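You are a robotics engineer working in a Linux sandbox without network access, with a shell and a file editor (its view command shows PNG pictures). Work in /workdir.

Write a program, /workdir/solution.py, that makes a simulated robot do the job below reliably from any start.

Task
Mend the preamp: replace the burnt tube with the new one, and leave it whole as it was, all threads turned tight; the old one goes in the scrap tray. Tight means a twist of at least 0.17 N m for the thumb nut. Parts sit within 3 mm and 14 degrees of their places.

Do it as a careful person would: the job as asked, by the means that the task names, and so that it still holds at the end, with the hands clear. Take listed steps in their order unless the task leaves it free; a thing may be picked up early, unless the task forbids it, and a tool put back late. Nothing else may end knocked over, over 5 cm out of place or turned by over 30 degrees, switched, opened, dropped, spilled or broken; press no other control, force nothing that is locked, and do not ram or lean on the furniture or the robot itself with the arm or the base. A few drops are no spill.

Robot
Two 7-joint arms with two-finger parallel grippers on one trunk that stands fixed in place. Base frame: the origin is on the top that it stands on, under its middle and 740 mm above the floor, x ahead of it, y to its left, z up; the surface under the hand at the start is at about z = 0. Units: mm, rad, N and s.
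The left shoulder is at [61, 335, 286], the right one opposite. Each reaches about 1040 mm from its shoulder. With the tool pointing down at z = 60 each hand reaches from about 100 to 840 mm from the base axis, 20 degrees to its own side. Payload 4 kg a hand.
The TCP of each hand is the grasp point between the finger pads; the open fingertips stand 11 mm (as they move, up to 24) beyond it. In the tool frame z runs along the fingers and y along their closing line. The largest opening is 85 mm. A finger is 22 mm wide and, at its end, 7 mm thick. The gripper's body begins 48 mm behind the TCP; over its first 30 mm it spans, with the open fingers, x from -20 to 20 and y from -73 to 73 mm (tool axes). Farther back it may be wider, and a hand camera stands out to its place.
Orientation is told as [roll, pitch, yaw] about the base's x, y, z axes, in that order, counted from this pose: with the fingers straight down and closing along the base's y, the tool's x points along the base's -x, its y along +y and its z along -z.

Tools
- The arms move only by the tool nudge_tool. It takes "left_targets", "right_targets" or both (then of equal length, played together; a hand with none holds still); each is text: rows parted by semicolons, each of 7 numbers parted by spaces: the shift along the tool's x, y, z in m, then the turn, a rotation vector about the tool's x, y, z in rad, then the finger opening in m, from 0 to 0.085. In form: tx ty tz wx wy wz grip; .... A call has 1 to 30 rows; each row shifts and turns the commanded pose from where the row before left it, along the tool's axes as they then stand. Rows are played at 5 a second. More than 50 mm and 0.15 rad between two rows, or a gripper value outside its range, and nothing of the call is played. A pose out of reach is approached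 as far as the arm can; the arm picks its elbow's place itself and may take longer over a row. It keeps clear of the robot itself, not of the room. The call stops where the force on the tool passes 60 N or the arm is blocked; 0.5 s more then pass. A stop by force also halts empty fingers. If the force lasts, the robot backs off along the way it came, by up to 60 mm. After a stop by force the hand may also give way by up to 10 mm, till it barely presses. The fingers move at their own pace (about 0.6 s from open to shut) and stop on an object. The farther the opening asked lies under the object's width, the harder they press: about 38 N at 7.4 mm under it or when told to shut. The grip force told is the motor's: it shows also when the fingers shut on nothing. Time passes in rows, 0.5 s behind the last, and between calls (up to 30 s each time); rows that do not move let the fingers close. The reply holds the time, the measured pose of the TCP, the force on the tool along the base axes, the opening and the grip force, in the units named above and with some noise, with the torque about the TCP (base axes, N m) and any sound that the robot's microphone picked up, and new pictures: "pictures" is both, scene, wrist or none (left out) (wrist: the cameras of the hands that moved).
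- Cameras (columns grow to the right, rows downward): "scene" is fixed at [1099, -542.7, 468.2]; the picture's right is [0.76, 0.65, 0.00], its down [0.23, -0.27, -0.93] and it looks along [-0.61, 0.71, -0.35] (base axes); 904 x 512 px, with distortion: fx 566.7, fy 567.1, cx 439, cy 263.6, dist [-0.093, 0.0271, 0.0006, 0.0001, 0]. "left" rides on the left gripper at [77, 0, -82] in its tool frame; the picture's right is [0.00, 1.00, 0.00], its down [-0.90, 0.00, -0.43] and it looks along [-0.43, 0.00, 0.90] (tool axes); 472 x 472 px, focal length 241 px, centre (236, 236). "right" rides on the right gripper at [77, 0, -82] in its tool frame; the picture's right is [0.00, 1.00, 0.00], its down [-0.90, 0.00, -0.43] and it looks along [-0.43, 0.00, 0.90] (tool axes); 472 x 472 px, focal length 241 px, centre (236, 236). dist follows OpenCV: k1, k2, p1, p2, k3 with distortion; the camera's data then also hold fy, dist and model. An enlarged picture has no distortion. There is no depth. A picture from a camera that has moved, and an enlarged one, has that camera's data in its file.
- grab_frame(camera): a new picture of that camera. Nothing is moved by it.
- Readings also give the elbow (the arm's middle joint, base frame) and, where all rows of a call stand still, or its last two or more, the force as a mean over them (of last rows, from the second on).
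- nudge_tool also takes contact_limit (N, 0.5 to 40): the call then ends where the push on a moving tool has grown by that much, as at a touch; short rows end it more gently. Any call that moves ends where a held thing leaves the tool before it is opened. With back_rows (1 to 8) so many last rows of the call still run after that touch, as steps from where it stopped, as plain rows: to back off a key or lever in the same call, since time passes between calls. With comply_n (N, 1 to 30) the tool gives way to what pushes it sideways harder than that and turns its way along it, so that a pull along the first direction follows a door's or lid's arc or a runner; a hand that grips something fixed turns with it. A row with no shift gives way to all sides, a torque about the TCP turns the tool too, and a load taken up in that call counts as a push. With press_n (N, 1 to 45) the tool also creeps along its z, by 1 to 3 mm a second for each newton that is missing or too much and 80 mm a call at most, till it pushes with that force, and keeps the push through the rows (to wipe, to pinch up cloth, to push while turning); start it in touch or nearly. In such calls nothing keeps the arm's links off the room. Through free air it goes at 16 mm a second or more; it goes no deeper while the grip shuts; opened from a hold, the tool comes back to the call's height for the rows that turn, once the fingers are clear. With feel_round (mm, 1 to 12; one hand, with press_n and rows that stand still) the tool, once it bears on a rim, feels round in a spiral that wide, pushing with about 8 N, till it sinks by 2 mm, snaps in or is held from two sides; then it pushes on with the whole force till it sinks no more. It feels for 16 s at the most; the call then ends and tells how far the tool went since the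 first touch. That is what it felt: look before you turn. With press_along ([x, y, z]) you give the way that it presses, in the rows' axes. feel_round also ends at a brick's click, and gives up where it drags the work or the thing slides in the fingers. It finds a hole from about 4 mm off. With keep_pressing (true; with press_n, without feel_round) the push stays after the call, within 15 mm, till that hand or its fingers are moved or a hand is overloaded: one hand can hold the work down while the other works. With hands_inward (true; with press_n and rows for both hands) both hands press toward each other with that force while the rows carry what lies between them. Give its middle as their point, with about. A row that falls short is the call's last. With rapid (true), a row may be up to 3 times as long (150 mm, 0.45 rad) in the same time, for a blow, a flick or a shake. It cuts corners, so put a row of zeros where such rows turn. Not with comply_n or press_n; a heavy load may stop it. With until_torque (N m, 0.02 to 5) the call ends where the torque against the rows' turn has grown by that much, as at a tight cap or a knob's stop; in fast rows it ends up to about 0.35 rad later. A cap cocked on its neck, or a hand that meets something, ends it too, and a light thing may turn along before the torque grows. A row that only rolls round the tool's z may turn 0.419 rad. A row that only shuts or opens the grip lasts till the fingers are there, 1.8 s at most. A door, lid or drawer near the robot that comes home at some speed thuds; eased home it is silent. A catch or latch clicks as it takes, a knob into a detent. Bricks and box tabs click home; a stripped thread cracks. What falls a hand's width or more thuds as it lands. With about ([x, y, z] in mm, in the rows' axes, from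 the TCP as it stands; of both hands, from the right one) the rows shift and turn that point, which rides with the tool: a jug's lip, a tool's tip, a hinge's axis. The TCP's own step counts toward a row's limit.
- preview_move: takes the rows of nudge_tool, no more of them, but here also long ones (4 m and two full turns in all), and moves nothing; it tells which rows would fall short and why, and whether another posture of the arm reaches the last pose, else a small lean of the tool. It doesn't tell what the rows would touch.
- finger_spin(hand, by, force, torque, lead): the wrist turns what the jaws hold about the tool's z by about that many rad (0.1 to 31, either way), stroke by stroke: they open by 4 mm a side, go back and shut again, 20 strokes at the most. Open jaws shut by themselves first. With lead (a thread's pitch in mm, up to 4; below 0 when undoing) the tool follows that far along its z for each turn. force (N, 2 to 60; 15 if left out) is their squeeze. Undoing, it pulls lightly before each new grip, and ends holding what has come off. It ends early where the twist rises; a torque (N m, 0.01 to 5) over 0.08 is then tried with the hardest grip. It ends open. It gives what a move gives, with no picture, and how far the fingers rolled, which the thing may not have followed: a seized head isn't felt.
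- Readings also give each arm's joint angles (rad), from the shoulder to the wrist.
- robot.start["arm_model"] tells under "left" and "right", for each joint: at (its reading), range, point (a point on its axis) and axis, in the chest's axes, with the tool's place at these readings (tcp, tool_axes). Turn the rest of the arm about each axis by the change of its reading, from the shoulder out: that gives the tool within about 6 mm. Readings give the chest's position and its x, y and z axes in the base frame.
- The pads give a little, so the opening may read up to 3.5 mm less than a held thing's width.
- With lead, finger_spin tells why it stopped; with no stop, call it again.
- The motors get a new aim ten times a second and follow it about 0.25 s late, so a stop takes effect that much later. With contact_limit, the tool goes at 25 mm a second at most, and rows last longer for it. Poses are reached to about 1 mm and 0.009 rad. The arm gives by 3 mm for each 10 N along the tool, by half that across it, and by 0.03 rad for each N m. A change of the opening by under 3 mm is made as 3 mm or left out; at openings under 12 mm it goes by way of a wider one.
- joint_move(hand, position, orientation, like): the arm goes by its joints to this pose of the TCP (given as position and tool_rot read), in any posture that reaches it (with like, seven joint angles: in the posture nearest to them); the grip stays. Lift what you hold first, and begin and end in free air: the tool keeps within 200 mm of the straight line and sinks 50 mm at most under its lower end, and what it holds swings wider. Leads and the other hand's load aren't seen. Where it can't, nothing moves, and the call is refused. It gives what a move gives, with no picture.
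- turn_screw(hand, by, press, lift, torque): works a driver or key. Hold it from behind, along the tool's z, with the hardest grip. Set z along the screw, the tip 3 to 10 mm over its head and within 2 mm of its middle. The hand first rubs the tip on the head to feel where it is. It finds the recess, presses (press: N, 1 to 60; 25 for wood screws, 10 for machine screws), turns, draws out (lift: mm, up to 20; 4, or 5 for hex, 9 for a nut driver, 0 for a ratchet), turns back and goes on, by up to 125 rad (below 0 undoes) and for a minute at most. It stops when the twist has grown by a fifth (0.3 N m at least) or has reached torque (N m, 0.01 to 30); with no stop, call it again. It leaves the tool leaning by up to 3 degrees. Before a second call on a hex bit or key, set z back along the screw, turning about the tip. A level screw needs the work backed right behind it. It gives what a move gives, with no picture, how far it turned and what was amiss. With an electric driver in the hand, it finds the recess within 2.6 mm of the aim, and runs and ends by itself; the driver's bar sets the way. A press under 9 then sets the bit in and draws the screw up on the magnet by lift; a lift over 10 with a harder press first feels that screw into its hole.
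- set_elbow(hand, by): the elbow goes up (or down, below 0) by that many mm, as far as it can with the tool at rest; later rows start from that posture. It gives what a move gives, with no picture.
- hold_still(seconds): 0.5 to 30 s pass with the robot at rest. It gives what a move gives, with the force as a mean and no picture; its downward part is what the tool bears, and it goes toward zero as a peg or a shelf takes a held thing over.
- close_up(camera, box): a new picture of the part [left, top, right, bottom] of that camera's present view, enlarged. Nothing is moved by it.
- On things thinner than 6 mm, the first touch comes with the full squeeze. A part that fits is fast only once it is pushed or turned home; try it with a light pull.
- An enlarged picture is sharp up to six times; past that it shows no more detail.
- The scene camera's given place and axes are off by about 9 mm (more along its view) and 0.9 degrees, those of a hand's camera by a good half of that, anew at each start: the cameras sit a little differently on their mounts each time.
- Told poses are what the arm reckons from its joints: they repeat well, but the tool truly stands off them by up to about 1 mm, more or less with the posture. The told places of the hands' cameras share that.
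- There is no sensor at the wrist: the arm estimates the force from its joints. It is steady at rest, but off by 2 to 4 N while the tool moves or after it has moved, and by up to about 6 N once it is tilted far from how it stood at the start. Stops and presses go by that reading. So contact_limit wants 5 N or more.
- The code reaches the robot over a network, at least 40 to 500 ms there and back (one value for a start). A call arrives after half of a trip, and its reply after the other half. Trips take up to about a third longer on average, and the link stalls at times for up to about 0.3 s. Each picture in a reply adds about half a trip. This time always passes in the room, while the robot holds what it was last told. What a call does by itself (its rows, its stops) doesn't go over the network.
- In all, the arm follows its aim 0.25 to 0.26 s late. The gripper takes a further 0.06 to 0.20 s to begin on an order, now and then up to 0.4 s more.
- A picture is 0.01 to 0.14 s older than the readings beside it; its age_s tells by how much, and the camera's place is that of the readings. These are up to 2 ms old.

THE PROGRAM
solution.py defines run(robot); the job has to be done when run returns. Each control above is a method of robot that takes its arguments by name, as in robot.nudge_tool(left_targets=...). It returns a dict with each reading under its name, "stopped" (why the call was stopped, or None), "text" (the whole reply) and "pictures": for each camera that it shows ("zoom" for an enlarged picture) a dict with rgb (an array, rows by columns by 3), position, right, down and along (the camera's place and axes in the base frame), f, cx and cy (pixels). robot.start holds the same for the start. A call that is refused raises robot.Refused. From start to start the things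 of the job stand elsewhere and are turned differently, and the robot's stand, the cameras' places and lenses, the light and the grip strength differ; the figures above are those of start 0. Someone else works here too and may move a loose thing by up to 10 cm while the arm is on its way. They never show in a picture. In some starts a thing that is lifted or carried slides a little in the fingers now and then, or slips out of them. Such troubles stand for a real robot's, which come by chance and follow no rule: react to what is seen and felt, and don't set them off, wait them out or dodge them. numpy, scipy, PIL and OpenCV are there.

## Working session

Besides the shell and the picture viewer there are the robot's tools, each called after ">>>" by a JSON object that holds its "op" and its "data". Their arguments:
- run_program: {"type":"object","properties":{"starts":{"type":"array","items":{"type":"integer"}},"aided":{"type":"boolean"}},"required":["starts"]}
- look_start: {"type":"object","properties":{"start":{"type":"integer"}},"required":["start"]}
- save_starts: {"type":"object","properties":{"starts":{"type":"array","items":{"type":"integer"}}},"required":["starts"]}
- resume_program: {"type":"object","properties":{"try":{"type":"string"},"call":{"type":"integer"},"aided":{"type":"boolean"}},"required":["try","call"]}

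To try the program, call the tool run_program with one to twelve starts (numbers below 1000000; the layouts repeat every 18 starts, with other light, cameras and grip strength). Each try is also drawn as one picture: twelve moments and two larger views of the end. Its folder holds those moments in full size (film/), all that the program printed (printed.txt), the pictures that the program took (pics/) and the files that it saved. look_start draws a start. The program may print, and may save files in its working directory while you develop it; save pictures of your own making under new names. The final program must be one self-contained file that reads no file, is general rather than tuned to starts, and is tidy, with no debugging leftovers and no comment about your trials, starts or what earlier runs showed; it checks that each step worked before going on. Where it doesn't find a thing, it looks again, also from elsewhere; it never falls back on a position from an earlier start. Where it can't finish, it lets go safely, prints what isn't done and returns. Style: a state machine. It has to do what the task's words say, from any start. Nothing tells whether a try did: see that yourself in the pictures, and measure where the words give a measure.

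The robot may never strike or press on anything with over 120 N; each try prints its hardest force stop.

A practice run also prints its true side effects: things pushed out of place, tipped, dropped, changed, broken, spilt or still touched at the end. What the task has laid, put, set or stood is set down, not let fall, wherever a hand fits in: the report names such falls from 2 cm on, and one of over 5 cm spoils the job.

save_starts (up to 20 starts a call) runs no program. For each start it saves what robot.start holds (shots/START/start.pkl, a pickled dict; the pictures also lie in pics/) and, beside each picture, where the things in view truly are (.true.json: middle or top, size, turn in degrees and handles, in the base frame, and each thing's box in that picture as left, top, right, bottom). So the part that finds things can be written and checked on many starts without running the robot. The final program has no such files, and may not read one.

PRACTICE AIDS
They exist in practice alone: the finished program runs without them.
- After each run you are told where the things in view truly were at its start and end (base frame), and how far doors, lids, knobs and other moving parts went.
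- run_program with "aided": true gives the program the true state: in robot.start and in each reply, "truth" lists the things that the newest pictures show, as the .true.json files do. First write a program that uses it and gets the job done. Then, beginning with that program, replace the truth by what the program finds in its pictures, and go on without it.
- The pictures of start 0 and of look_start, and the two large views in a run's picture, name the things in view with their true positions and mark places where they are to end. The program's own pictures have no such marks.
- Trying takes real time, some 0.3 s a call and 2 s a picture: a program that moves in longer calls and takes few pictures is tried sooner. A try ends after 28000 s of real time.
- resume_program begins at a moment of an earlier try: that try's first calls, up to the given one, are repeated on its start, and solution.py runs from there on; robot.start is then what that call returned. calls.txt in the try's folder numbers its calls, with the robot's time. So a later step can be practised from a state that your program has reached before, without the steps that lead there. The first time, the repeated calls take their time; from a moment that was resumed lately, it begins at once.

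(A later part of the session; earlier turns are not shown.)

```bash
cd /workdir/dev && ls && wc -l *.py && cat /workdir/runs/068_start164/log.txt | head -60; cat /workdir/runs/068_start164/printed.txt | tail -30
```

```text
arm.py
base.py
bench.py
build.sh
c1.py
c2.py
devrig.py
e1.py
e10.py
e11.py
e12.py
e13.py
e14.py
e15.py
e2.py
e20.py
e21.py
e22.py
e3.py
e30.py
e31.py
e32.py
e33.py
e34.py
e4.py
e5.py
e6.py
e7.py
e8.py
e9.py
ed.py
faults.py
geometry.py
held.py
hooks.py
job.py
lab.py
motion.py
motion_old.py
mounts.pkl
p0.py
sheet.py
summ.py
t1.py
t10.py
t11.py
t12.py
t13.py
t14.py
t15.py
t16.py
t17.py
t18.py
t19.py
t2.py
t20.py
t21.py
t22.py
t23.py
t24.py
t25.py
t3.py
t4.py
t5.py
t6.py
t7.py
t8.py
t9.py
things.py
tr.sh
vision.py
   250 arm.py
    68 base.py
   298 bench.py
    13 c1.py
    22 c2.py
    33 devrig.py
    21 e1.py
    18 e10.py
    12 e11.py
    16 e12.py
    20 e13.py
    13 e14.py
    23 e15.py
    15 e2.py
    23 e20.py
    23 e21.py
    13 e22.py
    26 e3.py
    19 e30.py
    27 e31.py
    32 e32.py
    24 e33.py
    14 e34.py
    20 e4.py
    31 e5.py
    22 e6.py
    20 e7.py
    25 e8.py
    26 e9.py
     4 ed.py
    40 faults.py
   157 geometry.py
    20 held.py
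   113 hooks.py
   680 job.py
    52 lab.py
   153 motion.py
   153 motion_old.py
     1 p0.py
    13 sheet.py
    10 summ.py
     9 t1.py
    15 t10.py
     3 t11.py
    23 t12.py
     8 t13.py
    25 t14.py
     7 t15.py
    20 t16.py
    13 t17.py
    18 t18.py
    15 t19.py
     6 t2.py
    32 t20.py
    13 t21.py
    19 t22.py
    22 t23.py
    29 t24.py
    17 t25.py
    33 t3.py
    26 t4.py
    22 t5.py
    16 t6.py
     9 t7.py
    13 t8.py
    16 t9.py
   341 things.py
   269 vision.py
  3602 total
c0 t0 survey
   fit001 v003 calibrate 0.81 [  5.88  -0.2  -10.28   0.18   0.11   0.01  -5.22  -9.84   0.13]
   fit002 v003 calibrate 0.81 [  5.89  -0.23 -10.28   0.18   0.11  -0.    -5.21  -9.84   0.14]
   fit003 v003 calibrate 0.81 [  5.89  -0.16 -10.28   0.18   0.11   0.03  -5.26  -9.85   0.1 ]
   fit004 v003 calibrate 0.81 [  5.88  -0.21 -10.27   0.18   0.11   0.    -5.22  -9.84   0.13]
   fit005 v003 calibrate 0.81 [  5.9   -0.17 -10.28   0.18   0.11   0.03  -5.25  -9.85   0.11]
   fit006 v003 calibrate 0.81 [  5.89  -0.18 -10.28   0.18   0.11   0.02  -5.24  -9.84   0.11]
   fit007 v003 calibrate 0.81 [  5.9   -0.21 -10.28   0.18   0.11   0.01  -5.23  -9.85   0.13]
   fit008 v003 calibrate 0.81 [  5.89  -0.19 -10.28   0.18   0.11   0.01  -5.24  -9.84   0.12]
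   fit009 v003 calibrate 0.19 [-3.99  1.29  4.26  0.25 -0.12  0.03 18.06  3.12  3.72]
   fit010 v003 calibrate 0.58 [ -4.25  -5.26  -6.31  -0.52   0.1    0.07 -13.65 -13.34   0.01]
   fit011 v003 calibrate 0.37 [ 1.88  0.95 -9.76  0.1   0.21 -0.01 -6.53 18.13  0.05]
   fit012 v003 calibrate 0.46 [  7.41  -2.51 -11.76  -0.07   0.21   0.03  -3.53 -32.    -0.02]
   fit013 v003 calibrate 0.40 [ -9.49  -2.06  -0.64   0.12   0.63   0.03 -15.21   3.84   0.4 ]
   fit014 v003 calibrate 0.21 [ -6.77   4.99  18.52   0.07   0.44  -0.04  17.6  -19.81   0.1 ]
   fit015 v003 calibrate 0.81 [  5.89  -0.19 -10.28   0.18   0.11   0.01  -5.24  -9.84   0.12]
   fit016 v003 calibrate 0.81 [  5.89  -0.21 -10.28   0.18   0.11   0.    -5.22  -9.84   0.13]
   fit017 v003 calibrate 0.81 [  5.89  -0.17 -10.28   0.18   0.11   0.02  -5.25  -9.85   0.11]
   fit018 v003 calibrate 0.81 [  5.89  -0.2  -10.28   0.18   0.11   0.01  -5.23  -9.84   0.13]
   fit019 v003 calibrate 0.81 [  5.9   -0.18 -10.28   0.18   0.11   0.02  -5.24  -9.85   0.11]
   fit020 v003 calibrate 0.81 [  5.89  -0.18 -10.28   0.18   0.11   0.02  -5.24  -9.84   0.12]
   fit021 v003 calibrate 0.81 [  5.9   -0.2  -10.28   0.18   0.11   0.01  -5.23  -9.85   0.12]
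   fit022 v006 calibrate 0.95 [-0.09 -1.13 -2.83  0.08 -0.2   0.   -0.2   0.64 -0.48]
   fit023 v004 recognise:tube_holder 1.00 [0.9 1.  0. ] [ 0.   0.  -7.1] 
   fit024 v002 recognise:scrap_tray 0.69 [0.9 0.5 0. ] [0.  0.  7.4] 
c20 t73 fetch_tube new tube
   fit025 v008 recognise:new_tube 0.69 [-1.   0.2  2. ] [-0.5 -0.7  0. ] 
   fit026 v009 pick_up:new_tube 0.64 [ 0.77 -0.59 -0.92 -0.15 -3.31]
   fit027 v009 pick_up:new_tube 0.69 [ 0.25  0.25  0.36 -0.04  0.4 ]
c30 t94 set_down right
   fit028 v010 see_load:new_tube 0.70 [ 1.6 -0.2  0.5] [ 0.1 -3.  -0.1] 
   c34 right [ 438.5 -183.3   37.8] [-1.4  0.3  1.1] 30.4  stopped in row 9 (right hand): touch
c36 t108 fetch_tube new tube
   fit029 v012 recognise:new_tube 0.68 [-2.2 -2.6  4. ] [-1.  -3.6  0. ] 
   fit030 v013 pick_up:new_tube 0.85 [ 0.99 -0.19  0.24  0.31 -0.71]
   fit031 v013 pick_up:new_tube 0.77 [-0.07 -0.04 -0.11 -0.24 -0.05]
c49 t128 set_down right
   fit032 v014 see_load:new_tube 0.84 [ 0.2 -0.4 -0.4] [ 0.3 -0.2  0. ] 
   c54 right [ 560.8 -200.5   55.2] [-0.7  4.4  2.9] 30.4  stopped in row 16 (right hand): touch
c56 t143 unscrew_nut right thumb nut
   fit033 v015 see_preamp:preamp 0.68 [0.69 0.98 0.02]
   fit034 v016 see_nut_on_stud 0.81 [ 0.1  -0.77 -0.72 -0.15  0.03 80.64]
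   fit035 v016 see_nut_on_stud:right_thumb_nut 0.97 [ 0.82 -1.17]
   fit036 v017 see_nut_on_stud 0.82 [ 0.   -0.18 -0.03 -0.13  0.07 82.95]
   fit037 v017 see_nut_on_stud:right_thumb_nut 0.93 [-0.02 -0.24]
   fit038 v018 see_nut_on_stud 0.82 [ 0.37  0.02  0.1  -0.12  0.19 85.39]
   fit039 v018 see_nut_on_stud:right_thumb_nut 0.95 [-0.17  0.06]
   fit040 v019 see_nut_on_stud 0.81 [ 0.51 -0.01  0.16 -0.18 -0.19 86.14]
   fit041 v019 see_nut_on_stud:right_thumb_nut 0.96 [ 0.43 -0.63]
   fit042 v020 see_nut_on_stud 0.82 [-0.21  0.04 -0.16 -0.15 -0.17 86.3 ]
   fit043 v020 see_nut_on_stud:right_thumb_nut 0.95 [ 0.29 -0.33]
c96 t300 park_nut right
   fit044 v021 see_load:right_thumb_nut 0.98 [-0.6 -0.4 -0. ] [ 0.   0.1 -0. ] 
   c100 right [590.7 -99.9  85.9] [-0.9 -1.2  1.6] 24.3  stopped in row 10 (right hand): touch
c102 t308 unscrew_nut left thumb nut
   fit045 v022 see_preamp:preamp 0.78 [-2.46 -1.42  0.94]
   fit046 v023 see_nut_on_stud 0.71 [ 0.01  0.45  0.25  0.   -0.2  80.92]
   fit047 v023 see_nut_on_stud:left_thumb_nut 0.84 [-2.64 -0.91]
   fit048 v024 see_nut_on_stud 0.78 [-0.34 -0.52 -0.01  0.08  0.56 81.99]
   fit049 v024 see_nut_on_stud:left_thumb_nut 0.79 [0.45 0.12]
park_cage: the cage has left the fingers
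refind_cage: the cage is nowhere to be seen
refind_cage: the cage is nowhere to be seen
refind_cage: the cage is nowhere to be seen
refind_cage: the cage is nowhere to be seen
refind_cage: the cage is nowhere to be seen
Not done: the burnt tube is plugged, not scrapped; the new tube is standing, not plugged; the cage is lost, not fitted; the right thumb nut is parked, not tight; the left thumb nut is parked, not tight.
```

```bash
cd /workdir/dev && cat /workdir/runs/068_start165/log.txt | head -80; cat /workdir/runs/068_start165/printed.txt | tail -30; ls /workdir/runs/068_start165 | head -80
```

```text
c0 t0 survey
   fit001 v003 calibrate 0.94 [ 1.94 -1.88 -0.31  0.19  0.04  0.01 -5.79  1.31  0.35]
   fit002 v006 calibrate 0.96 [ 3.55  0.2  -0.61 -0.24  0.27 -0.   -0.19 -2.03 -0.38]
   fit003 v005 recognise:tube_holder 1.00 [ 0.9 -3.   0. ] [ 0.  0. -7.] 
   fit004 v002 recognise:scrap_tray 0.63 [-5.7  2.7  0. ] [0.  0.  0.3] 
c21 t48 fetch_tube new tube
   fit005 v008 recognise:new_tube 0.77 [-1.1  0.9  1.5] [-5.1  0.2 -0. ] 
   fit006 v009 pick_up:new_tube 0.75 [ 2.51  1.21 -2.61  0.47 -3.83]
   fit007 v009 pick_up:new_tube 0.68 [0.84 0.05 1.51 0.19 0.04]
c32 t71 set_down right
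   fit008 v010 see_load:new_tube 0.61 [-1.5 -0.3  4.4] [ 0.2 13.9 -0.1] SLID
   c36 right [ 562.5 -201.7   81.4] [ 2.1 -0.1  4.9] 26.8  stopped in row 15 (right hand): touch
c38 t87 unscrew_nut right thumb nut
   c39 right [553.8 -84.5 113.7] [ 0.2 -2.6 -0.3] 36.4 HEARD crash 
   fit009 v011 see_preamp:preamp 0.80 [ 0.54  2.02 -0.19]
   fit010 v012 see_nut_on_stud 0.82 [ 0.08 -0.59 -0.43 -0.18 -0.01 80.68]
   fit011 v012 see_nut_on_stud:right_thumb_nut 0.97 [ 0.34 -0.56]
   fit012 v013 see_nut_on_stud 0.80 [ 0.08  0.59  0.35 -0.08 -0.55 82.2 ]
   fit013 v013 see_nut_on_stud:right_thumb_nut 0.83 [ 0.87 -0.96]
   fit014 v014 see_nut_on_stud 0.85 [ 0.02 -0.03  0.01 -0.09 -0.53 84.57]
   fit015 v014 see_nut_on_stud:right_thumb_nut 0.94 [ 0.97 -0.56]
   fit016 v015 see_nut_on_stud 0.80 [ 0.2  -0.1  -0.24 -0.2  -0.4  86.09]
   fit017 v015 see_nut_on_stud:right_thumb_nut 0.91 [ 0.12 -0.39]
c68 t238 park_nut right
   fit018 v016 see_load:right_thumb_nut 1.00 [ 0.1 -0.3 -0.4] [-0.   0.3 -0. ] 
   c72 right [589.3 -99.   86.3] [ 1.6 -2.7  2.2] 24.4  stopped in row 9 (right hand): touch
c74 t246 unscrew_nut left thumb nut
   fit019 v017 see_preamp:preamp 0.71 [-1.12 -1.29  0.55]
   fit020 v018 see_nut_on_stud 0.81 [-0.05  0.08  0.68 -0.21  0.08 80.61]
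   fit021 v018 see_nut_on_stud:left_thumb_nut 0.92 [0.77 1.18]
   fit022 v019 see_nut_on_stud 0.79 [ 0.4  -0.07 -0.2  -0.15  0.27 82.91]
   fit023 v019 see_nut_on_stud:left_thumb_nut 0.79 [1.2  0.37]
   fit024 v020 see_nut_on_stud 0.82 [-0.06 -0.34  0.08 -0.21  0.12 85.23]
   fit025 v020 see_nut_on_stud:left_thumb_nut 0.84 [1.07 0.23]
   fit026 v021 see_nut_on_stud 0.82 [ 0.52  0.13 -0.12 -0.41  0.24 86.8 ]
   fit027 v021 see_nut_on_stud:left_thumb_nut 0.93 [ 0.52 -0.19]
c105 t386 park_nut left
   fit028 v022 see_load:left_thumb_nut 0.98 [ 0.6  0.4 -0.3] [0.  0.7 0. ] 
   c109 left [589.8 120.2  87.7] [-0.9 -1.   1.9] 24.8  stopped in row 10 (left hand): touch
c111 t395 take_cage
   fit029 v023 take_cage:cage 0.97 [-1.61  0.23  0.33]
   fit030 v024 see_load:cage 0.99 [-0.1  0.3 -0.3] [0.3 0.4 0.2] 
c124 t413 park_cage left
   fit031 v025 see_load:cage 0.90 [-0.2 -0.   4.9] [-0.1 -0.3 -0.3] SLID
   c128 left [665.  108.5  91.4] [ 0.4 -3.2  1.5] 50.0  stopped in row 9 (left hand): touch
c130 t424 pull_old_tube
   fit032 v026 see_preamp:preamp 0.69 [-1.63  1.21 -0.06]
   fit033 v027 pull_old_tube:burnt_tube 0.90 [-0.77  0.37  0.55]
   c139 right [544.6  43.5 116.8] [ 1.1 -3.1  0.6] 27.2 HEARD pop 
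c140 t449 scrap_old_tube right
   fit034 v028 scrap_old_tube:scrap_tray 0.50 [-3.73  6.08 -0.27]
   fit035 v030 recognise:scrap_tray 1.00 [1. 0. 0.] [0.  0.  0.4] 
   fit036 v031 see_load:burnt_tube 0.77 [ 2.6 -0.2 -2.6] [ 0.1  0.3 -0. ] 
   fit037 v033 recognise:burnt_tube 0.92 [-0.3 -2.  -8.8] [1.1 0.1 0. ] 
c163 t504 take_new_tube
   fit038 v034 take_new_tube:new_tube 0.15 [-4.5 -0.7 -0. ] [0.  0.4 0. ] 
   !! c166 the new tube does not stand where it was left
c166 t513 refind_tube new tube
   fit039 v035 refind_tube:new_tube 0.21 [-6.  -1.3  0.4] [ 0.9 -0.2 -0. ] 
   fit040 v037 recognise:new_tube 0.41 [ -0.2   1.2 -20.1] [177.4  -0.   -0.7] 
   fit041 v040 recognise:new_tube 0.26 [ -0.5  -0.2 -13.9] [ 1.7 -0.7  0. ] 
   fit042 v044 recognise:new_tube 0.37 [ -0.5   0.8 -20.1] [177.2  -0.   -1.2] 
   fit043 v046 recognise:new_tube 0.39 [ -1.8  -3.7 -16. ] [-178.6    0.     4.4] 
   fit044 v048 recognise:new_tube 0.40 [-0.4  0.5  1.6] [ 1.9 -1.3  0. ] 
   fit045 v051 recognise:new_tube 0.36 [ -1.   -2.4 -14.5] [-178.2    0.     2.4] 
   !! c202 the new tube is nowhere to be seen
c202 t587 refind_tube new tube
   fit046 v052 refind_tube:new_tube 0.21 [ -1.4 -13.2  -3.7] [ 1.6 -0.6 -0.5] 
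   fit047 v054 recognise:new_tube 0.38 [ -0.5   1.3 -19. ] [177.3  -0.   -1.3] 
   fit048 v057 recognise:new_tube 0.22 [-0.2 -3.1 -2.7] [11.3 -0.1 -0. ] 
   fit049 v062 recognise:new_tube 0.40 [ -1.4  -1.1 -18.1] [-178.9    0.     3.5] 
   fit050 v064 recognise:new_tube 0.40 [-0.7  1.2  1.9] [ 1.8 -1.2  0. ] 
   fit051 v066 recognise:new_tube 0.40 [  0.4  -1.7 -23. ] [172.3   0.    0.8] 
   fit052 v068 recognise:new_tube 0.37 [ -1.1  -2.6 -17.1] [-178.4    0.     2.9] 
   !! c239 the new tube is nowhere to be seen
c239 t667 refind_tube new tube
   fit053 v069 refind_tube:new_tube 0.16 [-7.8 -1.4 -2.7] [ 1.   0.3 -0.5] 
   fit054 v071 recognise:new_tube 0.39 [-1.3  0.2  2.1] [ 0.9 -1.6  0. ] 
   fit055 v074 recognise:new_tube 0.24 [ -0.6   0.8 -27.6] [179.4  -0.   -1.1] 
   fit056 v078 recognise:new_tube 0.38 [  0.7   0.3 -17.5] [-0.2  1.   0. ] 
take_new_tube: the new tube does not stand where it was left
refind_tube: the new tube is nowhere to be seen
refind_tube: the new tube is nowhere to be seen
refind_tube: the new tube is nowhere to be seen
refind_tube: the new tube is nowhere to be seen
refind_tube: the new tube is nowhere to be seen
Not done: the new tube is lost, not plugged; the cage is parked, not fitted; the right thumb nut is parked, not tight; the left thumb nut is parked, not tight.
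calls.txt
f001_calibrate.jpg
f002_calibrate.jpg
f003_recognise-tube_holder.jpg
f004_recognise-scrap_tray.jpg
f005_recognise-new_tube.jpg
f006_pick_up-new_tube.jpg
f007_pick_up-new_tube.jpg
f008_see_load-new_tube.jpg
f009_see_preamp-preamp.jpg
f010_see_nut_on_stud.jpg
f011_see_nut_on_stud-right_thumb_nut.jpg
f012_see_nut_on_stud.jpg
f013_see_nut_on_stud-right_thumb_nut.jpg
f014_see_nut_on_stud.jpg
f015_see_nut_on_stud-right_thumb_nut.jpg
f016_see_nut_on_stud.jpg
f017_see_nut_on_stud-right_thumb_nut.jpg
f018_see_load-right_thumb_nut.jpg
f019_see_preamp-preamp.jpg
f020_see_nut_on_stud.jpg
f021_see_nut_on_stud-left_thumb_nut.jpg
f022_see_nut_on_stud.jpg
f023_see_nut_on_stud-left_thumb_nut.jpg
f024_see_nut_on_stud.jpg
f025_see_nut_on_stud-left_thumb_nut.jpg
f026_see_nut_on_stud.jpg
f027_see_nut_on_stud-left_thumb_nut.jpg
f028_see_load-left_thumb_nut.jpg
f029_take_cage-cage.jpg
f030_see_load-cage.jpg
f031_see_load-cage.jpg
f032_see_preamp-preamp.jpg
f033_pull_old_tube-burnt_tube.jpg
f034_scrap_old_tube-scrap_tray.jpg
f035_recognise-scrap_tray.jpg
f036_see_load-burnt_tube.jpg
f037_recognise-burnt_tube.jpg
f038_take_new_tube-new_tube.jpg
f039_refind_tube-new_tube.jpg
f040_recognise-new_tube.jpg
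f041_recognise-new_tube.jpg
f042_recognise-new_tube.jpg
f043_recognise-new_tube.jpg
f044_recognise-new_tube.jpg
f045_recognise-new_tube.jpg
f046_refind_tube-new_tube.jpg
f047_recognise-new_tube.jpg
f048_recognise-new_tube.jpg
f049_recognise-new_tube.jpg
f050_recognise-new_tube.jpg
f051_recognise-new_tube.jpg
f052_recognise-new_tube.jpg
f053_refind_tube-new_tube.jpg
f054_recognise-new_tube.jpg
f055_recognise-new_tube.jpg
f056_recognise-new_tube.jpg
f057_recognise-new_tube.jpg
f058_recognise-new_tube.jpg
f059_recognise-new_tube.jpg
f060_refind_tube-new_tube.jpg
f061_recognise-new_tube.jpg
f062_recognise-new_tube.jpg
f063_recognise-new_tube.jpg
f064_recognise-new_tube.jpg
f065_recognise-new_tube.jpg
f066_recognise-new_tube.jpg
f067_refind_tube-new_tube.jpg
f068_recognise-new_tube.jpg
f069_recognise-new_tube.jpg
f070_recognise-new_tube.jpg
f071_recognise-new_tube.jpg
film
film.png
log.txt
pics
printed.txt
s0000.pkl
s0021.pkl
s0032.pkl
```

```bash
cd /workdir/dev && cat job.py
```

```text
# ---------------------------------------------------------------- the job

SWING, NUT_GRIP, NUT_HOLD, NUT_SINK = 0.6, 12.0, 9.5, 5.5
PATIENCE, MOST_STEPS, PROOF_TWIST = 4, 120, 0.34
SEATED = DECK + FLANGE + NUT_HEIGHT
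STROKE_RISE = 2 * SWING / (2 * math.pi)


class Job(Bench):
    """The state machine: each state is one checked step, and next_state reads what is still to do."""

    def __init__(self, robot):
        super().__init__(robot)
        self.surveyed, self.first_sight, self.burnt_side = False, True, None

    def next_state(self):
        if not self.surveyed:
            return self.survey,
        if "pop" in self.rig.listen():
            for tube in (self.new, self.good):
                tube.status = "unseated" if tube.status == "plugged" else tube.status
        inside = self.old.status == "plugged" or self.new.status != "plugged" or self.good.status != "plugged"
        if self.preamp.status == "lost":
            return self.refind_preamp,
        for arm in self.arms:
            if arm.load and arm.regrasp:
                return self.put_away, arm
            if arm.load and arm.target:
                return self.set_down, arm
            if arm.load in self.nuts:
                return (self.park_nut if inside or self.cage.status != "fitted" else self.start_nut), arm
            if arm.load is self.cage:
                return (self.park_cage if inside else self.fit_cage), arm
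            if arm.load is self.old:
                return self.scrap_old_tube, arm
            if arm.load is self.new:
                return self.plug_new_tube, arm
        for thing, state in zip([self.cage, self.new, self.old] + self.nuts,
                                [self.refind_cage] + [self.refind_tube] * 2 + [self.refind_nut] * 2):
            if thing.status == "lost":
                return state, thing
        for tube in (self.old, self.new):
            if tube.status == "loose":
                return self.fetch_tube, tube
        for nut in self.nuts:
            if nut.status == "loose":
                return self.fetch_nut, nut
        if inside:
            for nut in self.nuts:
                if nut.status in ("tight", "threaded"):
                    return self.unscrew_nut, nut
            if self.cage.status != "parked":
                return self.take_cage,
            if self.old.status == "plugged":
                return self.pull_old_tube,
            if self.new.status == "standing":
                return self.take_new_tube,
            return self.press_tube, self.new if self.new.status == "unseated" else self.good
        if self.cage.status != "fitted":
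            return self.take_cage,
        for nut in self.nuts:
            if nut.status != "tight":
                return (self.screw_nut if nut.status == "threaded" else self.take_nut), nut
        return None

    def run(self):
        setbacks = collections.Counter()
        for _ in range(MOST_STEPS):
            step = self.next_state()
            if step is None or setbacks[step] > PATIENCE:
                break
            if not self.attempt(*step):
                setbacks[step] += 1
                for arm in self.arms:
                    arm.regrasp = True
        for arm in sorted(self.arms, key=lambda arm: not arm.load):
            if arm.load and not self.attempt(self.put_away, arm) and arm.load:
                self.attempt(self.let_go, arm)
            self.attempt(self.fly, arm, arm.home) or self.attempt(arm.unwind)
        self.report()

    def report(self):
        wanted = {self.old: "scrapped", self.new: "plugged", self.good: "plugged", self.cage: "fitted",
                  self.nuts[0]: "tight", self.nuts[1]: "tight"}
        left = [f"the {thing.name} is {thing.status}, not {status}" for thing, status in wanted.items()
                if thing.status != status]
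        print("Not done: " + "; ".join(left) + "." if left else "The preamp is mended.")

    # Getting to know the bench

    def survey(self):
        views = [arm.view(arm.lens) for arm in self.arms]
        for arm in self.arms:
            arm.unwind()
        self.station = None
        for arm in self.arms + [None]:
            frame, score = search(views, self.preamp.pattern(0), vec(500, 0, 0), 350, 10, self.preamp.turns)[0]
            if score > 0.4 and self.first_sight or arm is None:
                break
            self.travel(arm, Frame((470, 120 * arm.sign, 400), hand_down(-0.6 * arm.sign)), WIDE_OPEN)
            views.append(arm.look())
        self.first_sight = False
        self.mount_on(frame)
        self.station = frame
        views = [view for arm in self.arms[::-1] for view in self.calibrate(arm)]
        self.station = self.preamp.frame
        for thing, side in ((self.block, -1), (self.tray, 1)):
            near = self.station(0, 205 * side, 20)
            around = near + circle(0.7 * thing.size, 0.0, 12)
            views.sort(key=lambda view: np.linalg.norm(view.eye - near) - 900 * view.shows(around, self.boxes()).mean())
            if not any(self.recognise(thing, view, near, 110) for view in views):
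                self.find(thing, near)
        self.surveyed = True

    def mount_on(self, frame):
        """Places the preamp with its cage and nuts."""
        self.preamp.frame, self.cage.frame = frame, frame.lifted(DECK)
        for nut in self.nuts:
            nut.frame = frame.moved((0, nut.side * STUD_SPAN, SEATED))

    def calibrate(self, arm):
        """Finds how a hand's camera sits on its mount, from three looks at the preamp."""
        start, views = self.preamp.frame, []
        for roll, distance in ((1.1, 220), (0, 150), (-1.1, 150)):
            self.hover(arm, start(-20, 60 * arm.sign, 70), distance, roll * arm.sign)
            views.append(arm.look())

        def outline(values, view):
            view.place(values[:6])
            self.mount_on(start.moved((*values[6:8], 0), (0, 0, values[8])))
            return Edges.joined(*(thing.edges(view, thing.frame).behind(view, self.boxes(thing))
                                  for thing in [self.preamp, self.cage] + self.nuts))

        values, share = np.zeros(9), 0.0
        for shift in near_by(ORIGIN, 14.0) + near_by(ORIGIN, 26.0, 0.5) + near_by(ORIGIN, 7.0):
            found = fit(views, outline, np.r_[np.zeros(6), values[6:] + shift.p],
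                        (5, 5, 8, 0.007, 0.007, 0.007, 12, 12, 0.07), (18, 14, 10, 10, 7, 7, 4, 4, 2.5, 1.5, 1, 1))
            values, share = max((values, share), found, key=lambda entry: entry[1])
            if share > 0.85:
                break
        for view in views:
            outline(values, view)
        if share < 0.68:
            raise Trouble("the preamp's outline does not fit")
        arm.mount, around = values[:6], self.preamp.frame.out(border((-150, -155), (95, 155), BOARD_TOP, 15.0))
        board = np.vstack([view.colours(around)[view.shows(around, self.boxes())] for view in views])
        gain = BOARD_COLOUR / np.median(board, axis=0)
        arm.gain[:] = gain / np.prod(gain) ** (1 / 3)
        return views

    def refind_preamp(self):
        """Looks for the preamp from above, with a free hand, when a close look has missed it."""
        middle = self.preamp.frame(-30, 0, DECK)
        arm = min(self.arms, key=lambda arm: (arm.load is not None, np.linalg.norm(middle - arm.shoulder)))
        self.hover(arm, middle, 260)
        view = arm.look()
        guess, _ = search([view], self.preamp.pattern(0), middle, 160, 8, self.preamp.turns)[0]
        frame, share = self.locate(self.preamp, [view], guess, (10, 10, 0, 0, 0, 0.06), (16, 12, 8, 5, 3, 1.5, 1))
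        if share < 0.45:
            raise Trouble("the preamp is not to be seen")
        self.shift_preamp(frame)
        self.preamp.status = None

    # Getting rid of a load

    def put_away(self, arm):
        """Sets the load down on a safe place, from where it can be taken anew."""
        thing = arm.load
        if thing in (self.new, self.old):
            holder = self.round_about(self.block.frame) if thing is self.new else []
            arm.target = self.room_for(arm, self.tube_beds(thing, arm.aim.p)) or self.room_for(arm, holder)
        if arm.target:
            self.set_down(arm)
        elif thing in self.nuts:
            self.park_nut(arm)
        elif thing is self.cage:
            self.park_cage(arm)
        else:
            raise Trouble(f"there is no place to put the {thing.name}")

    def let_go(self, arm):
        """Lowers the load until it bears on something, and opens the hand there."""
        arm.feel(20 - arm.aim.p[2], step=4.0)
        arm.release(arm.load.gap(arm.hold.inverse()), "loose")
        self.rise(arm, 50)

    # Things that lie about

    @staticmethod
    def round_about(frame):
        return [frame.moved((0, 0, 0), (0, 0, angle)) for angle in np.radians(np.arange(0, 360, 20))]

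    def free_spots(self, thing, near):
        """Places on the board with room all round them for a thing, the nearest to a point first."""
        spots = [self.station(u, v, BOARD_TOP) for u, v in
                 ((110, -190), (-95, -195), (115, -90), (115, 20), (115, 130), (125, 200), (-115, 190))]
        free = [spot for spot in spots if min(box.distance(spot) for box in self.boxes(thing)) > thing.size / 2 + 28]
        return sorted(free or spots, key=lambda spot: np.linalg.norm(spot - near))

    def tube_goals(self, tube):
        return self.round_about(self.block.frame) if tube is self.new else self.tray_beds()

    def tube_beds(self, tube, near):
        """Ways for a tube to lie on the board so that one grasp takes it on to the holder or the tray."""
        beds = [lying(*(spot + BASE_RADIUS * UP), self.station.yaw + k * SQUARE)
                for spot in self.free_spots(tube, near) for k in range(4)]
        return self.handy_beds(tube, [1.3, 1.05], self.tube_goals(tube), beds)

    def fetch_tube(self, tube):
        """Picks up a lying tube for the holder or the tray, or failing that to lay it more handily."""
        view = self.find(tube, tube.middle(tube.frame) if tube.frame else self.block.frame.p)
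        flat = [SQUARE, 1.3, 1.85, 1.05]
        slants = [1.3, 1.05, SQUARE] if tube is self.new else flat
        plan = self.plan_carry(tube, tube.grasps(slants), [tube.frame], self.tube_goals(tube))
        if plan is None:
            beds = self.tube_beds(tube, tube.frame.p)
            plan = (self.plan_carry(tube, tube.grasps(flat), [tube.frame], beds)
                    or self.plan_carry(tube, tube.end_grasps(), [tube.frame], beds))
        elif tube is self.old:
            plan = (*plan[:3], None)
        self.pick_up(tube, plan, view)

    def plan_nut(self, nut):
        """How to stand a stray nut upright, or turn it a quarter nearer to that, or at least get it into the open."""
        sources, slants = self.round_about(nut.frame), [0.0, 0.95, 0.6]
        spots = [spot for spot in self.free_spots(nut, nut.frame.p) if self.nut_grasp(nut, spot + NUT_HEIGHT * UP)]
        upright, sideways, inverted = ([nut.tipped(spot, tilt, yaw) for spot in spots[:2]
                                        for yaw in np.radians(np.arange(0, 360, 30))] for tilt in (0, SQUARE, math.pi))
        return (self.plan_carry(nut, nut.grasps(slants), sources, upright)
                or self.plan_carry(nut, nut.grasps([2.2, 2.55, SQUARE, 1.2, 1.9]), sources,
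                                   self.handy_beds(nut, slants[1:], upright, sideways))
                or self.plan_carry(nut, nut.tight_grasps(), sources, (upright + sideways + inverted)[::2]))

    def fetch_nut(self, nut):
        view = self.find(nut, nut.middle(nut.frame))
        self.pick_up(nut, self.plan_nut(nut), view)

    def pick_up(self, thing, plan, first_view):
        if plan is None:
            raise Trouble(f"the fingers find no room round the {thing.name}")
        arm, grasp, source, target = plan
        above, wide = (source @ grasp).lifted(40), thing.gap(grasp, 20)
        self.travel(arm, above, wide if arm.room(above, wide, self.obstacles(thing)) > 0 else thing.gap(grasp))
        view = arm.look(thing.middle(source), thing.size + 5)
        frame, share = self.locate(thing, [view], source, thing.spread, thing.reaches)
        if share < 0.42 or np.linalg.norm(thing.middle(frame) - thing.middle(source)) > 7:
            raise Trouble(f"the {thing.name} is no longer where it was seen")
        both, share = self.locate(thing, [first_view, view], frame, (4, 4, 4, 0.1, 0.1, 0), thing.reaches[2:])
        thing.frame, arm.grip = both if share > 0.42 else frame, thing.gap(grasp)
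        self.descend(arm, thing.frame @ grasp)
        arm.seize(thing, target)
        self.rise(arm, 16)

    def set_down(self, arm):
        thing, target = arm.load, arm.target
        standing = thing is self.new and target.R[2, 2] > 0.5
        self.travel(arm, arm.carrying(target).lifted(36))
        self.see_load(arm, arm.look(thing.middle(arm.tool @ arm.hold), thing.size + 10))
        if standing and not self.room_for(arm, [target]):
            raise Trouble(f"the {thing.name} has slid in the fingers so far that the arm has no room")
        self.lower(arm, near_by(target, 5.0, arm.aim.yaw), 18 if standing else 8, 6.0, 0.8)
        status = "standing" if standing else "lost" if thing in self.nuts else "loose"
        arm.release(thing.gap(arm.hold.inverse(), 14), status)
        thing.frame = target if standing else thing.frame
        self.rise(arm, 70)

    def refind_tube(self, tube):
        """Finds out whether a tube that has left the fingers stands in its socket or elsewhere, or lies."""
        near, socket = tube.middle(tube.frame), self.preamp.socket(self.burnt_side or 0)
        self.clear_hands()
        if tube.frame.R[2, 2] > 0.7:
            on_pins = level(*near[:2], self.floor(near) + SPIGOT, 0)
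            seats = [seat for seat in (self.block.frame, socket) if np.hypot(*(seat.p - near)[:2]) < 40]
            guesses = [guess for seat in seats + [on_pins] for guess in near_by(seat, 6.0) + near_by(seat, 11.0, 0.5)]
            arm = self.nearest_arm(near)
            self.hover(arm, tube.middle(guesses[0]), 95, aside=30)
            frame, share = self.best_fit(tube, arm.look(tube.middle(guesses[0]), 70), guesses, (3, 3, 3, 0.05, 0.05, 0))
            if share > 0.62:
                in_socket = np.hypot(*(frame.p - socket.p)[:2]) < 4
                tube.frame = frame
                tube.status = "plugged" if tube is self.old else "unseated" if in_socket else "standing"
                return
        tube.status = "missing" if tube is self.old else "lost"
        self.find(tube, near)
        in_tray = (abs(self.tray.frame.into(tube.middle(tube.frame))) < (55, 40, 25)).all()
        tube.status = "scrapped" if in_tray and tube is self.old else "loose"

    def clear_hands(self):
        """Draws a hand that has lost its load straight up out of the way."""
        for arm in self.arms:
            if arm.aim.p[2] < 260:
< truncated lines 294-376 >
...UP)
                options.append((min(margin, 15) - 2 * rank - away, pose))
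        pose = max(options, key=lambda option: option[0])[1]
        self.travel(arm, pose.lifted(20))
        self.see_load(arm, arm.look(nut.middle(arm.tool @ arm.hold), 35))
        place = level(*pose.lifted(-NUT_HOLD).p, (arm.aim @ arm.hold).yaw)
        self.lower(arm, [place], 8, 6.0, 1.0)
        arm.release(NUT_GAP, "parked")
        nut.frame = level(*nut.frame.p[:2], place.p[2], 0)
        self.rise(arm, 30)

    def refind_nut(self, nut):
        """Finds out whether a nut that has left the fingers sits on its stud, stands upright or lies astray."""
        self.clear_hands()
        self.find(nut, nut.frame.p)
        top, tilt = nut.frame.p, math.acos(min(nut.frame.R[2, 2], 1))
        standing = self.floor(top) + NUT_HEIGHT
        if tilt < 0.2 and np.hypot(*(self.preamp.stud(nut.side).p - top)[:2]) < 3 and top[2] > SEATED:
            nut.frame, nut.status = level(*top, 0), "threaded"
        elif tilt < 0.14 and abs(top[2] - standing) < 4:
            nut.frame, nut.status = level(*top[:2], standing, 0), "parked"
        else:
            nut.status = "loose"

    def take_nut(self, nut):
        arm, pose = self.nut_arm(nut), self.nut_grasp(nut, nut.frame.p)
        try:
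            if pose is None:
                raise Trouble(f"the {nut.name} cannot be taken from above where it is")
            self.travel(arm, pose.lifted(25), NUT_GAP + 8)
            frame, share = self.best_fit(nut, arm.look(nut.frame.p, 30), near_by(nut.frame, 3.5), (2, 2, 0, 0, 0, 0))
            if share < 0.65:
                raise Trouble(f"the {nut.name} is no longer as it was seen")
            nut.frame, arm.grip = level(*frame.p, pose.yaw), NUT_GAP
            self.descend(arm, Frame(nut.frame.p + NUT_HOLD * UP, pose.R))
        except Trouble:
            nut.status = "loose"
            raise
        arm.seize(nut)
        self.rise(arm, 10)

    def start_nut(self, arm):
        nut, stud = arm.load, Stud("stud")
        self.travel(arm, self.nut_pose(nut, STUD_TOP + NUT_HEIGHT + 30))
        self.see_preamp(arm.look(), (8, 5, 3, 1.5))
        guess = self.preamp.stud(nut.side)
        view = arm.look(guess.p + 18 * UP, 42)
        self.see_load(arm, view)
        tip, share = self.locate(stud, [view], guess, (1.5, 1.5, 0, 0, 0, 0), (2, 1.2, 0.7, 0.4))
        if share > 0.5:
            self.shift_preamp(Frame(self.preamp.frame.p + tip.p - guess.p, self.preamp.frame.R))
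        place = level(*self.preamp.stud(nut.side).p[:2], SEATED + 6, (arm.aim @ arm.hold).yaw)
        self.lower(arm, near_by(place, 1.4, place.yaw), 11, 2.5)
        arm.release(NUT_GAP, "threaded")

    def tighten(self, arm, nut):
        """Pulls a seated nut up with the fingertips right down on the flange, where they bear best.

        Tells whether the wrist's twist has twice risen to well over what counts as tight.
        """
        proofs, start = 0, self.nut_pose(nut, SEATED, SWING)
        for _ in range(5):
            arm.play(arm.roll(start) + arm.line(start.lifted(-NUT_SINK)) + arm.rest(2))
            reply = self.rig.call("finger_spin", hand=arm.side, by=0.4, force=30, torque=PROOF_TWIST, lead=1.0)
            arm.aim = arm.tool
            proofs += "torque asked for" in (reply["stopped"] or "")
            if proofs == 2:
                return True
        return False

    def screw_nut(self, nut):
        arm, height = self.reach_nut(nut, nut.frame.p[2], 1.5)
        for _ in range(8):
            count = int(np.clip(math.ceil((height - SEATED) / STROKE_RISE) + 8, 6, 18))
            height = self.check_nut(arm, nut, self.strokes(arm, nut, height, -1, count))
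            if height < SEATED + 1.2 and self.tighten(arm, nut):
                nut.status = "tight"
                self.rise(arm, 35)
                return
        raise Trouble(f"the {nut.name} does not get tight")

    # The cage

    def cage_spots(self):
        """Parking places in front of the preamp from which an upright hand can lift the cage again."""
        spots = [self.station.moved((u, v, BOARD_TOP)) for v in (0, -50, 50, -100, 100) for u in (112, 130)]
        return [spot for spot in spots if any(arm.ease((spot @ grasp).lifted(140)) > 5 for arm, grasp
                                              in itertools.product(self.arms, self.cage.top_grasps()))] or spots

    def plan_cage(self, arms, grasps):
        """The best margin, arm, grasp and parking place for carrying the cage between the preamp and the board."""
        cage, boxes, plans = self.cage, self.obstacles(self.cage), []
        seat, parked = self.preamp.frame.lifted(DECK), cage.status == "parked"
        for arm, grasp in itertools.product(arms, grasps):
            points = None if parked else grasp.into(cage.points(ORIGIN) + 10 * UP)
            for rank, spot in enumerate([cage.frame] if parked else self.cage_spots()):
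                margin = min(self.margin(arm, spot @ grasp, CAGE_GAP, boxes, points, 140),
                             20 + 0.3 * arm.ease(seat @ grasp, (seat @ grasp).lifted(90)))
                plans.append((margin - 0.3 * rank, arm, grasp, spot))
        return max(plans, key=lambda plan: plan[0])

    def cage_grasp(self):
        """An arm and its grasp on the cage's top, leaning no more than the reach asks."""
        plans = []
        for lean in (0.0, 0.3, 0.55, 0.8):
            plans.append(self.plan_cage(self.arms, self.cage.top_grasps(lean)))
            if plans[-1][0] >= 0:
                break
        return max(plans, key=lambda plan: plan[0])[1:3]

    def refind_cage(self, cage):
        """Finds out whether the cage sits on its studs, is perched on their tips, or stands somewhere else."""
        self.clear_hands()
        seat = self.preamp.frame.lifted(DECK)
        if np.hypot(*(cage.frame.p - seat.p)[:2]) < 60:
            view = self.look_at(seat(0, 0, CAGE_HEIGHT / 2), 170)
            perches = [seat.moved((0, 0, rise), (tilt, 0, yaw)) for yaw in (0, 0.06, -0.06)
                       for rise, tilt in ((0, 0), (8.5, 0.09), (8.5, -0.09), (17, 0))]
            guesses = [guess for perch in perches for guess in near_by(perch, 5.0)]
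            frame, share = self.best_fit(cage, view, guesses, (3, 3, 4, 0.04, 0.04, 0.04))
            if share > 0.7:
                seated = np.linalg.norm(cage.points(frame) - cage.points(seat), axis=1).max() < 5
                cage.frame, cage.status = (seat, "fitted") if seated else (frame, "perched")
                return
        self.find(cage, cage.frame.p)
        cage.status = "parked"

    def take_cage(self):
        cage = self.cage
        if abs(wrap(cage.frame.yaw - self.preamp.frame.yaw)) > math.pi / 2:
            cage.frame = cage.frame.moved((0, 0, 0), (0, 0, math.pi))
        arm, grasp = self.cage_grasp()
        self.travel(arm, (cage.frame @ grasp).lifted(54), CAGE_GAP)
        view = arm.look()
        frame, share = self.locate(cage, [view], cage.frame, cage.spread, cage.reaches)
        if share < cage.least_share:
            cage.status = "lost"
            raise Trouble("the cage is no longer where it was seen")
        cage.frame, status = frame, cage.status
        self.descend(arm, frame @ grasp)
        arm.seize(cage)
        arm.regrasp = grasp.R[2, 2] > -0.99  # From a leaning hand the cage hides the preamp.
        if status != "parked":
            for tube, side in ((self.old, 1), (self.good, -1)):
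                tube.frame = tube.frame or self.preamp.socket(side)
            if arm.feel(24.0, limit=15.0, step=3.0):
                arm.move(frame @ grasp, step=5.0)
                arm.release(CAGE_GAP, status)
                self.rise(arm, 40)
                raise Trouble("the cage is caught")
        self.rise(arm, 20 if status == "parked" else 40)
        self.see_load(arm, arm.look())

    def park_cage(self, arm):
        spot = self.plan_cage([arm], [arm.hold.inverse()])[3]
        self.travel(arm, arm.carrying(spot).lifted(25))
        self.see_load(arm, arm.look())
        self.lower(arm, [spot], 8, 5.0, 1.5)
        arm.release(CAGE_GAP, "parked")
        self.rise(arm, 50)

    def fit_cage(self, arm):
        self.travel(arm, arm.carrying(self.preamp.frame.lifted(152)))
        for height in (100, STUD_TOP + 5):
            view = arm.look()
            self.see_load(arm, view)
            self.cage.frame = view.tool @ arm.hold
            try:
                self.see_preamp(view)
            finally:
                self.cage.frame = None
            arm.move(arm.carrying(self.preamp.frame.lifted((arm.aim @ arm.hold).p[2])))
            arm.move(arm.carrying(self.preamp.frame.lifted(height)), step=8.0)
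        seat = self.preamp.frame.lifted(DECK)
        twisted = [seat.moved((0, 0, 0), (0, 0, yaw)) for yaw in (0.016, -0.016)]
        self.lower(arm, near_by(seat, 1.5, seat.yaw + math.pi / 2) + twisted, 21, 3.0)
        arm.release(CAGE_GAP, "fitted")
        self.rise(arm, 50)

    # The tubes

    def tell_tubes_apart(self):
        """The burnt tube is the one whose mirrored dome has turned white."""
        view = self.look_at(self.preamp.frame(0, 0, 120), 110)
        self.see_preamp(view)
        cap = np.vstack([circle(radius, GLASS_HEIGHT + math.sqrt(GLASS_RADIUS ** 2 - radius ** 2), 12) for radius in (3, 6, 9)])
        pale = {side: np.median(view.colours(self.preamp.socket(side).out(cap)).min(axis=1)) for side in (-1, 1)}
        self.burnt_side = max(pale, key=pale.get)
        self.old.frame, self.good.frame = (self.preamp.socket(side * self.burnt_side) for side in (1, -1))

    def tray_beds(self):
        tray = self.tray.frame
        return [lying(*tray(0, 0, BASE_RADIUS), tray.yaw + angle) for angle in (0, math.pi)]

    def pull_old_tube(self):
        tube = self.old
        if not self.burnt_side:
            self.tell_tubes_apart()
        plan = self.plan_carry(tube, tube.grasps([0.87, 1.05, 0.7]), self.round_about(tube.frame), self.tray_beds())
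        if plan is None:
            raise Trouble("no grasp leads from the burnt tube to the tray")
        arm, grasp, source, _ = plan
        self.travel(arm, (source @ grasp).lifted(45), TUBE_GAP)
        frame, share = self.locate(tube, [arm.look(tube.middle(source), 65)], source, (2, 2, 1, 0, 0, 0), tube.reaches)
        if share < 0.3:
            raise Trouble("the burnt tube is not where it was seen")
        tube.frame = frame
        self.descend(arm, frame @ grasp)
        arm.seize(tube)
        try:
            arm.move(arm.aim.lifted(22), step=3.0)
        finally:
            self.rig.sounds = self.rig.listen()[1:]

    def scrap_old_tube(self, arm):
        tube, tray, boxes = self.old, self.tray, self.obstacles()

        def bed():
            return max(self.tray_beds(), key=lambda bed: self.margin(arm, arm.carrying(bed), TUBE_GAP, boxes))

        self.travel(arm, arm.carrying(bed()).lifted(60))
        frame, share = self.locate(tray, [arm.look()], tray.frame, tray.spread, (10, 8) + tray.reaches)
        if share > 0.7:
            tray.frame = frame
        else:
            self.find(tray, tray.frame.p)
            boxes = self.obstacles()
            self.travel(arm, arm.carrying(bed()).lifted(60))
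        self.see_load(arm, arm.look(tube.middle(arm.tool @ arm.hold), 60))
        arm.move(arm.carrying(bed()).lifted(30))
        self.lower(arm, near_by(bed(), 10.0, bed().yaw), 22, 12.0, 1.5)
        arm.release(TUBE_GAP, "lost")
        self.refind_tube(tube)

    def take_new_tube(self):
        tube = self.new
        arm, views = self.nearest_arm(tube.frame.p), []
        frame, spread = level(*tube.frame.p, 0), (3, 3, 0.5, 0.02, 0.02, 0)
        for roll in (0, 2.0, -2.0, -2.7, 2.7, 1.0, -1.0):
            self.hover(arm, tube.middle(frame), 85, roll, 30)
            views.append(arm.look(tube.middle(frame), 50))
            frame, share = self.best_fit(tube, views[-1], near_by(frame, 5.0), spread)
            if share < tube.least_share:
                tube.status = "lost"
                raise Trouble("the new tube does not stand where it was left")
            frame, _ = self.locate(tube, views, frame, spread, tube.reaches[2:])
            keyed = tube.keyed(views[-1], frame)
            tube.frame = keyed or frame
            if keyed:
                break
        else:
            raise Trouble("the new tube's key stripe is not seen")
        socket, boxes = self.preamp.socket(self.burnt_side), self.obstacles(tube)
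        grasps = [Frame((0, 0, TUBE_HEIGHT - 5), hand_down(angle)) for angle in (0.5, -0.5, 0, 0.9, -0.9)]
        arm, grasp = max(itertools.product(self.arms, grasps), key=lambda plan: min(
            self.margin(plan[0], tube.frame @ plan[1], TUBE_GAP, boxes, lift=100),
            self.margin(plan[0], socket @ plan[1], TUBE_GAP, boxes, lift=100)))
        self.travel(arm, (tube.frame @ grasp).lifted(40), TUBE_GAP + 6)
        view = arm.look(tube.middle(tube.frame), 50)
        tube.frame, share = self.locate(tube, [view], tube.frame, (2, 2, 0.5, 0.01, 0.01, 0), tube.reaches)
        if share < tube.least_share:
            tube.status = "lost"
            raise Trouble("the new tube is no longer where it was seen")
        self.descend(arm, tube.frame @ grasp)
        arm.seize(tube)
        self.rise(arm, 22)

    def plug_new_tube(self, arm):
        tube = self.new
        self.travel(arm, arm.carrying(self.preamp.socket(self.burnt_side)).lifted(34))
        self.see_preamp(arm.look())
        view = arm.look(tube.middle(arm.tool @ arm.hold), 50)
        self.see_load(arm, view)
        keyed = tube.keyed(view, view.tool @ arm.hold)
        if keyed:
            arm.hold = view.tool.inverse() @ keyed
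        socket = self.preamp.socket(self.burnt_side)
        self.lower(arm, near_by(socket, 2.5, arm.aim.yaw)[:3], 16, 3.5)
        arm.feel(-24.0, limit=27.0)
        arm.release(TUBE_GAP - 2, "plugged" if "snap" in self.rig.sounds else "unseated")
        tube.frame = socket
        self.rise(arm, 45)

    def press_tube(self, tube):
        """Pushes a tube that is in its socket home with the shut fingertips."""
        middle = self.preamp.frame(0, 0, 120)
        self.see_preamp(self.look_at(middle, 110))
        arm = self.nearest_arm(middle)
        tube.frame = self.preamp.socket(self.burnt_side if tube is self.new else -self.burnt_side)
        pose = Frame(tube.frame(0, 0, TUBE_HEIGHT + finger_length(0)), hand_down(bearing(middle - arm.shoulder)))
        self.travel(arm, pose.lifted(18), 0.0)
        arm.settle(pose.lifted(14))
        arm.feel(-20.0)
        inside = abs(arm.tool.p[2] - pose.p[2]) < 4
        if inside:
            arm.feel(-24.0, limit=25.0)
        self.rise(arm, 30)
        if not inside:
            tube.status = "lost" if tube is self.new else tube.status
            raise Trouble(f"the {tube.name} does not sit in its socket")
        tube.status = "plugged"


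def run(robot):
    Job(robot).run()
```

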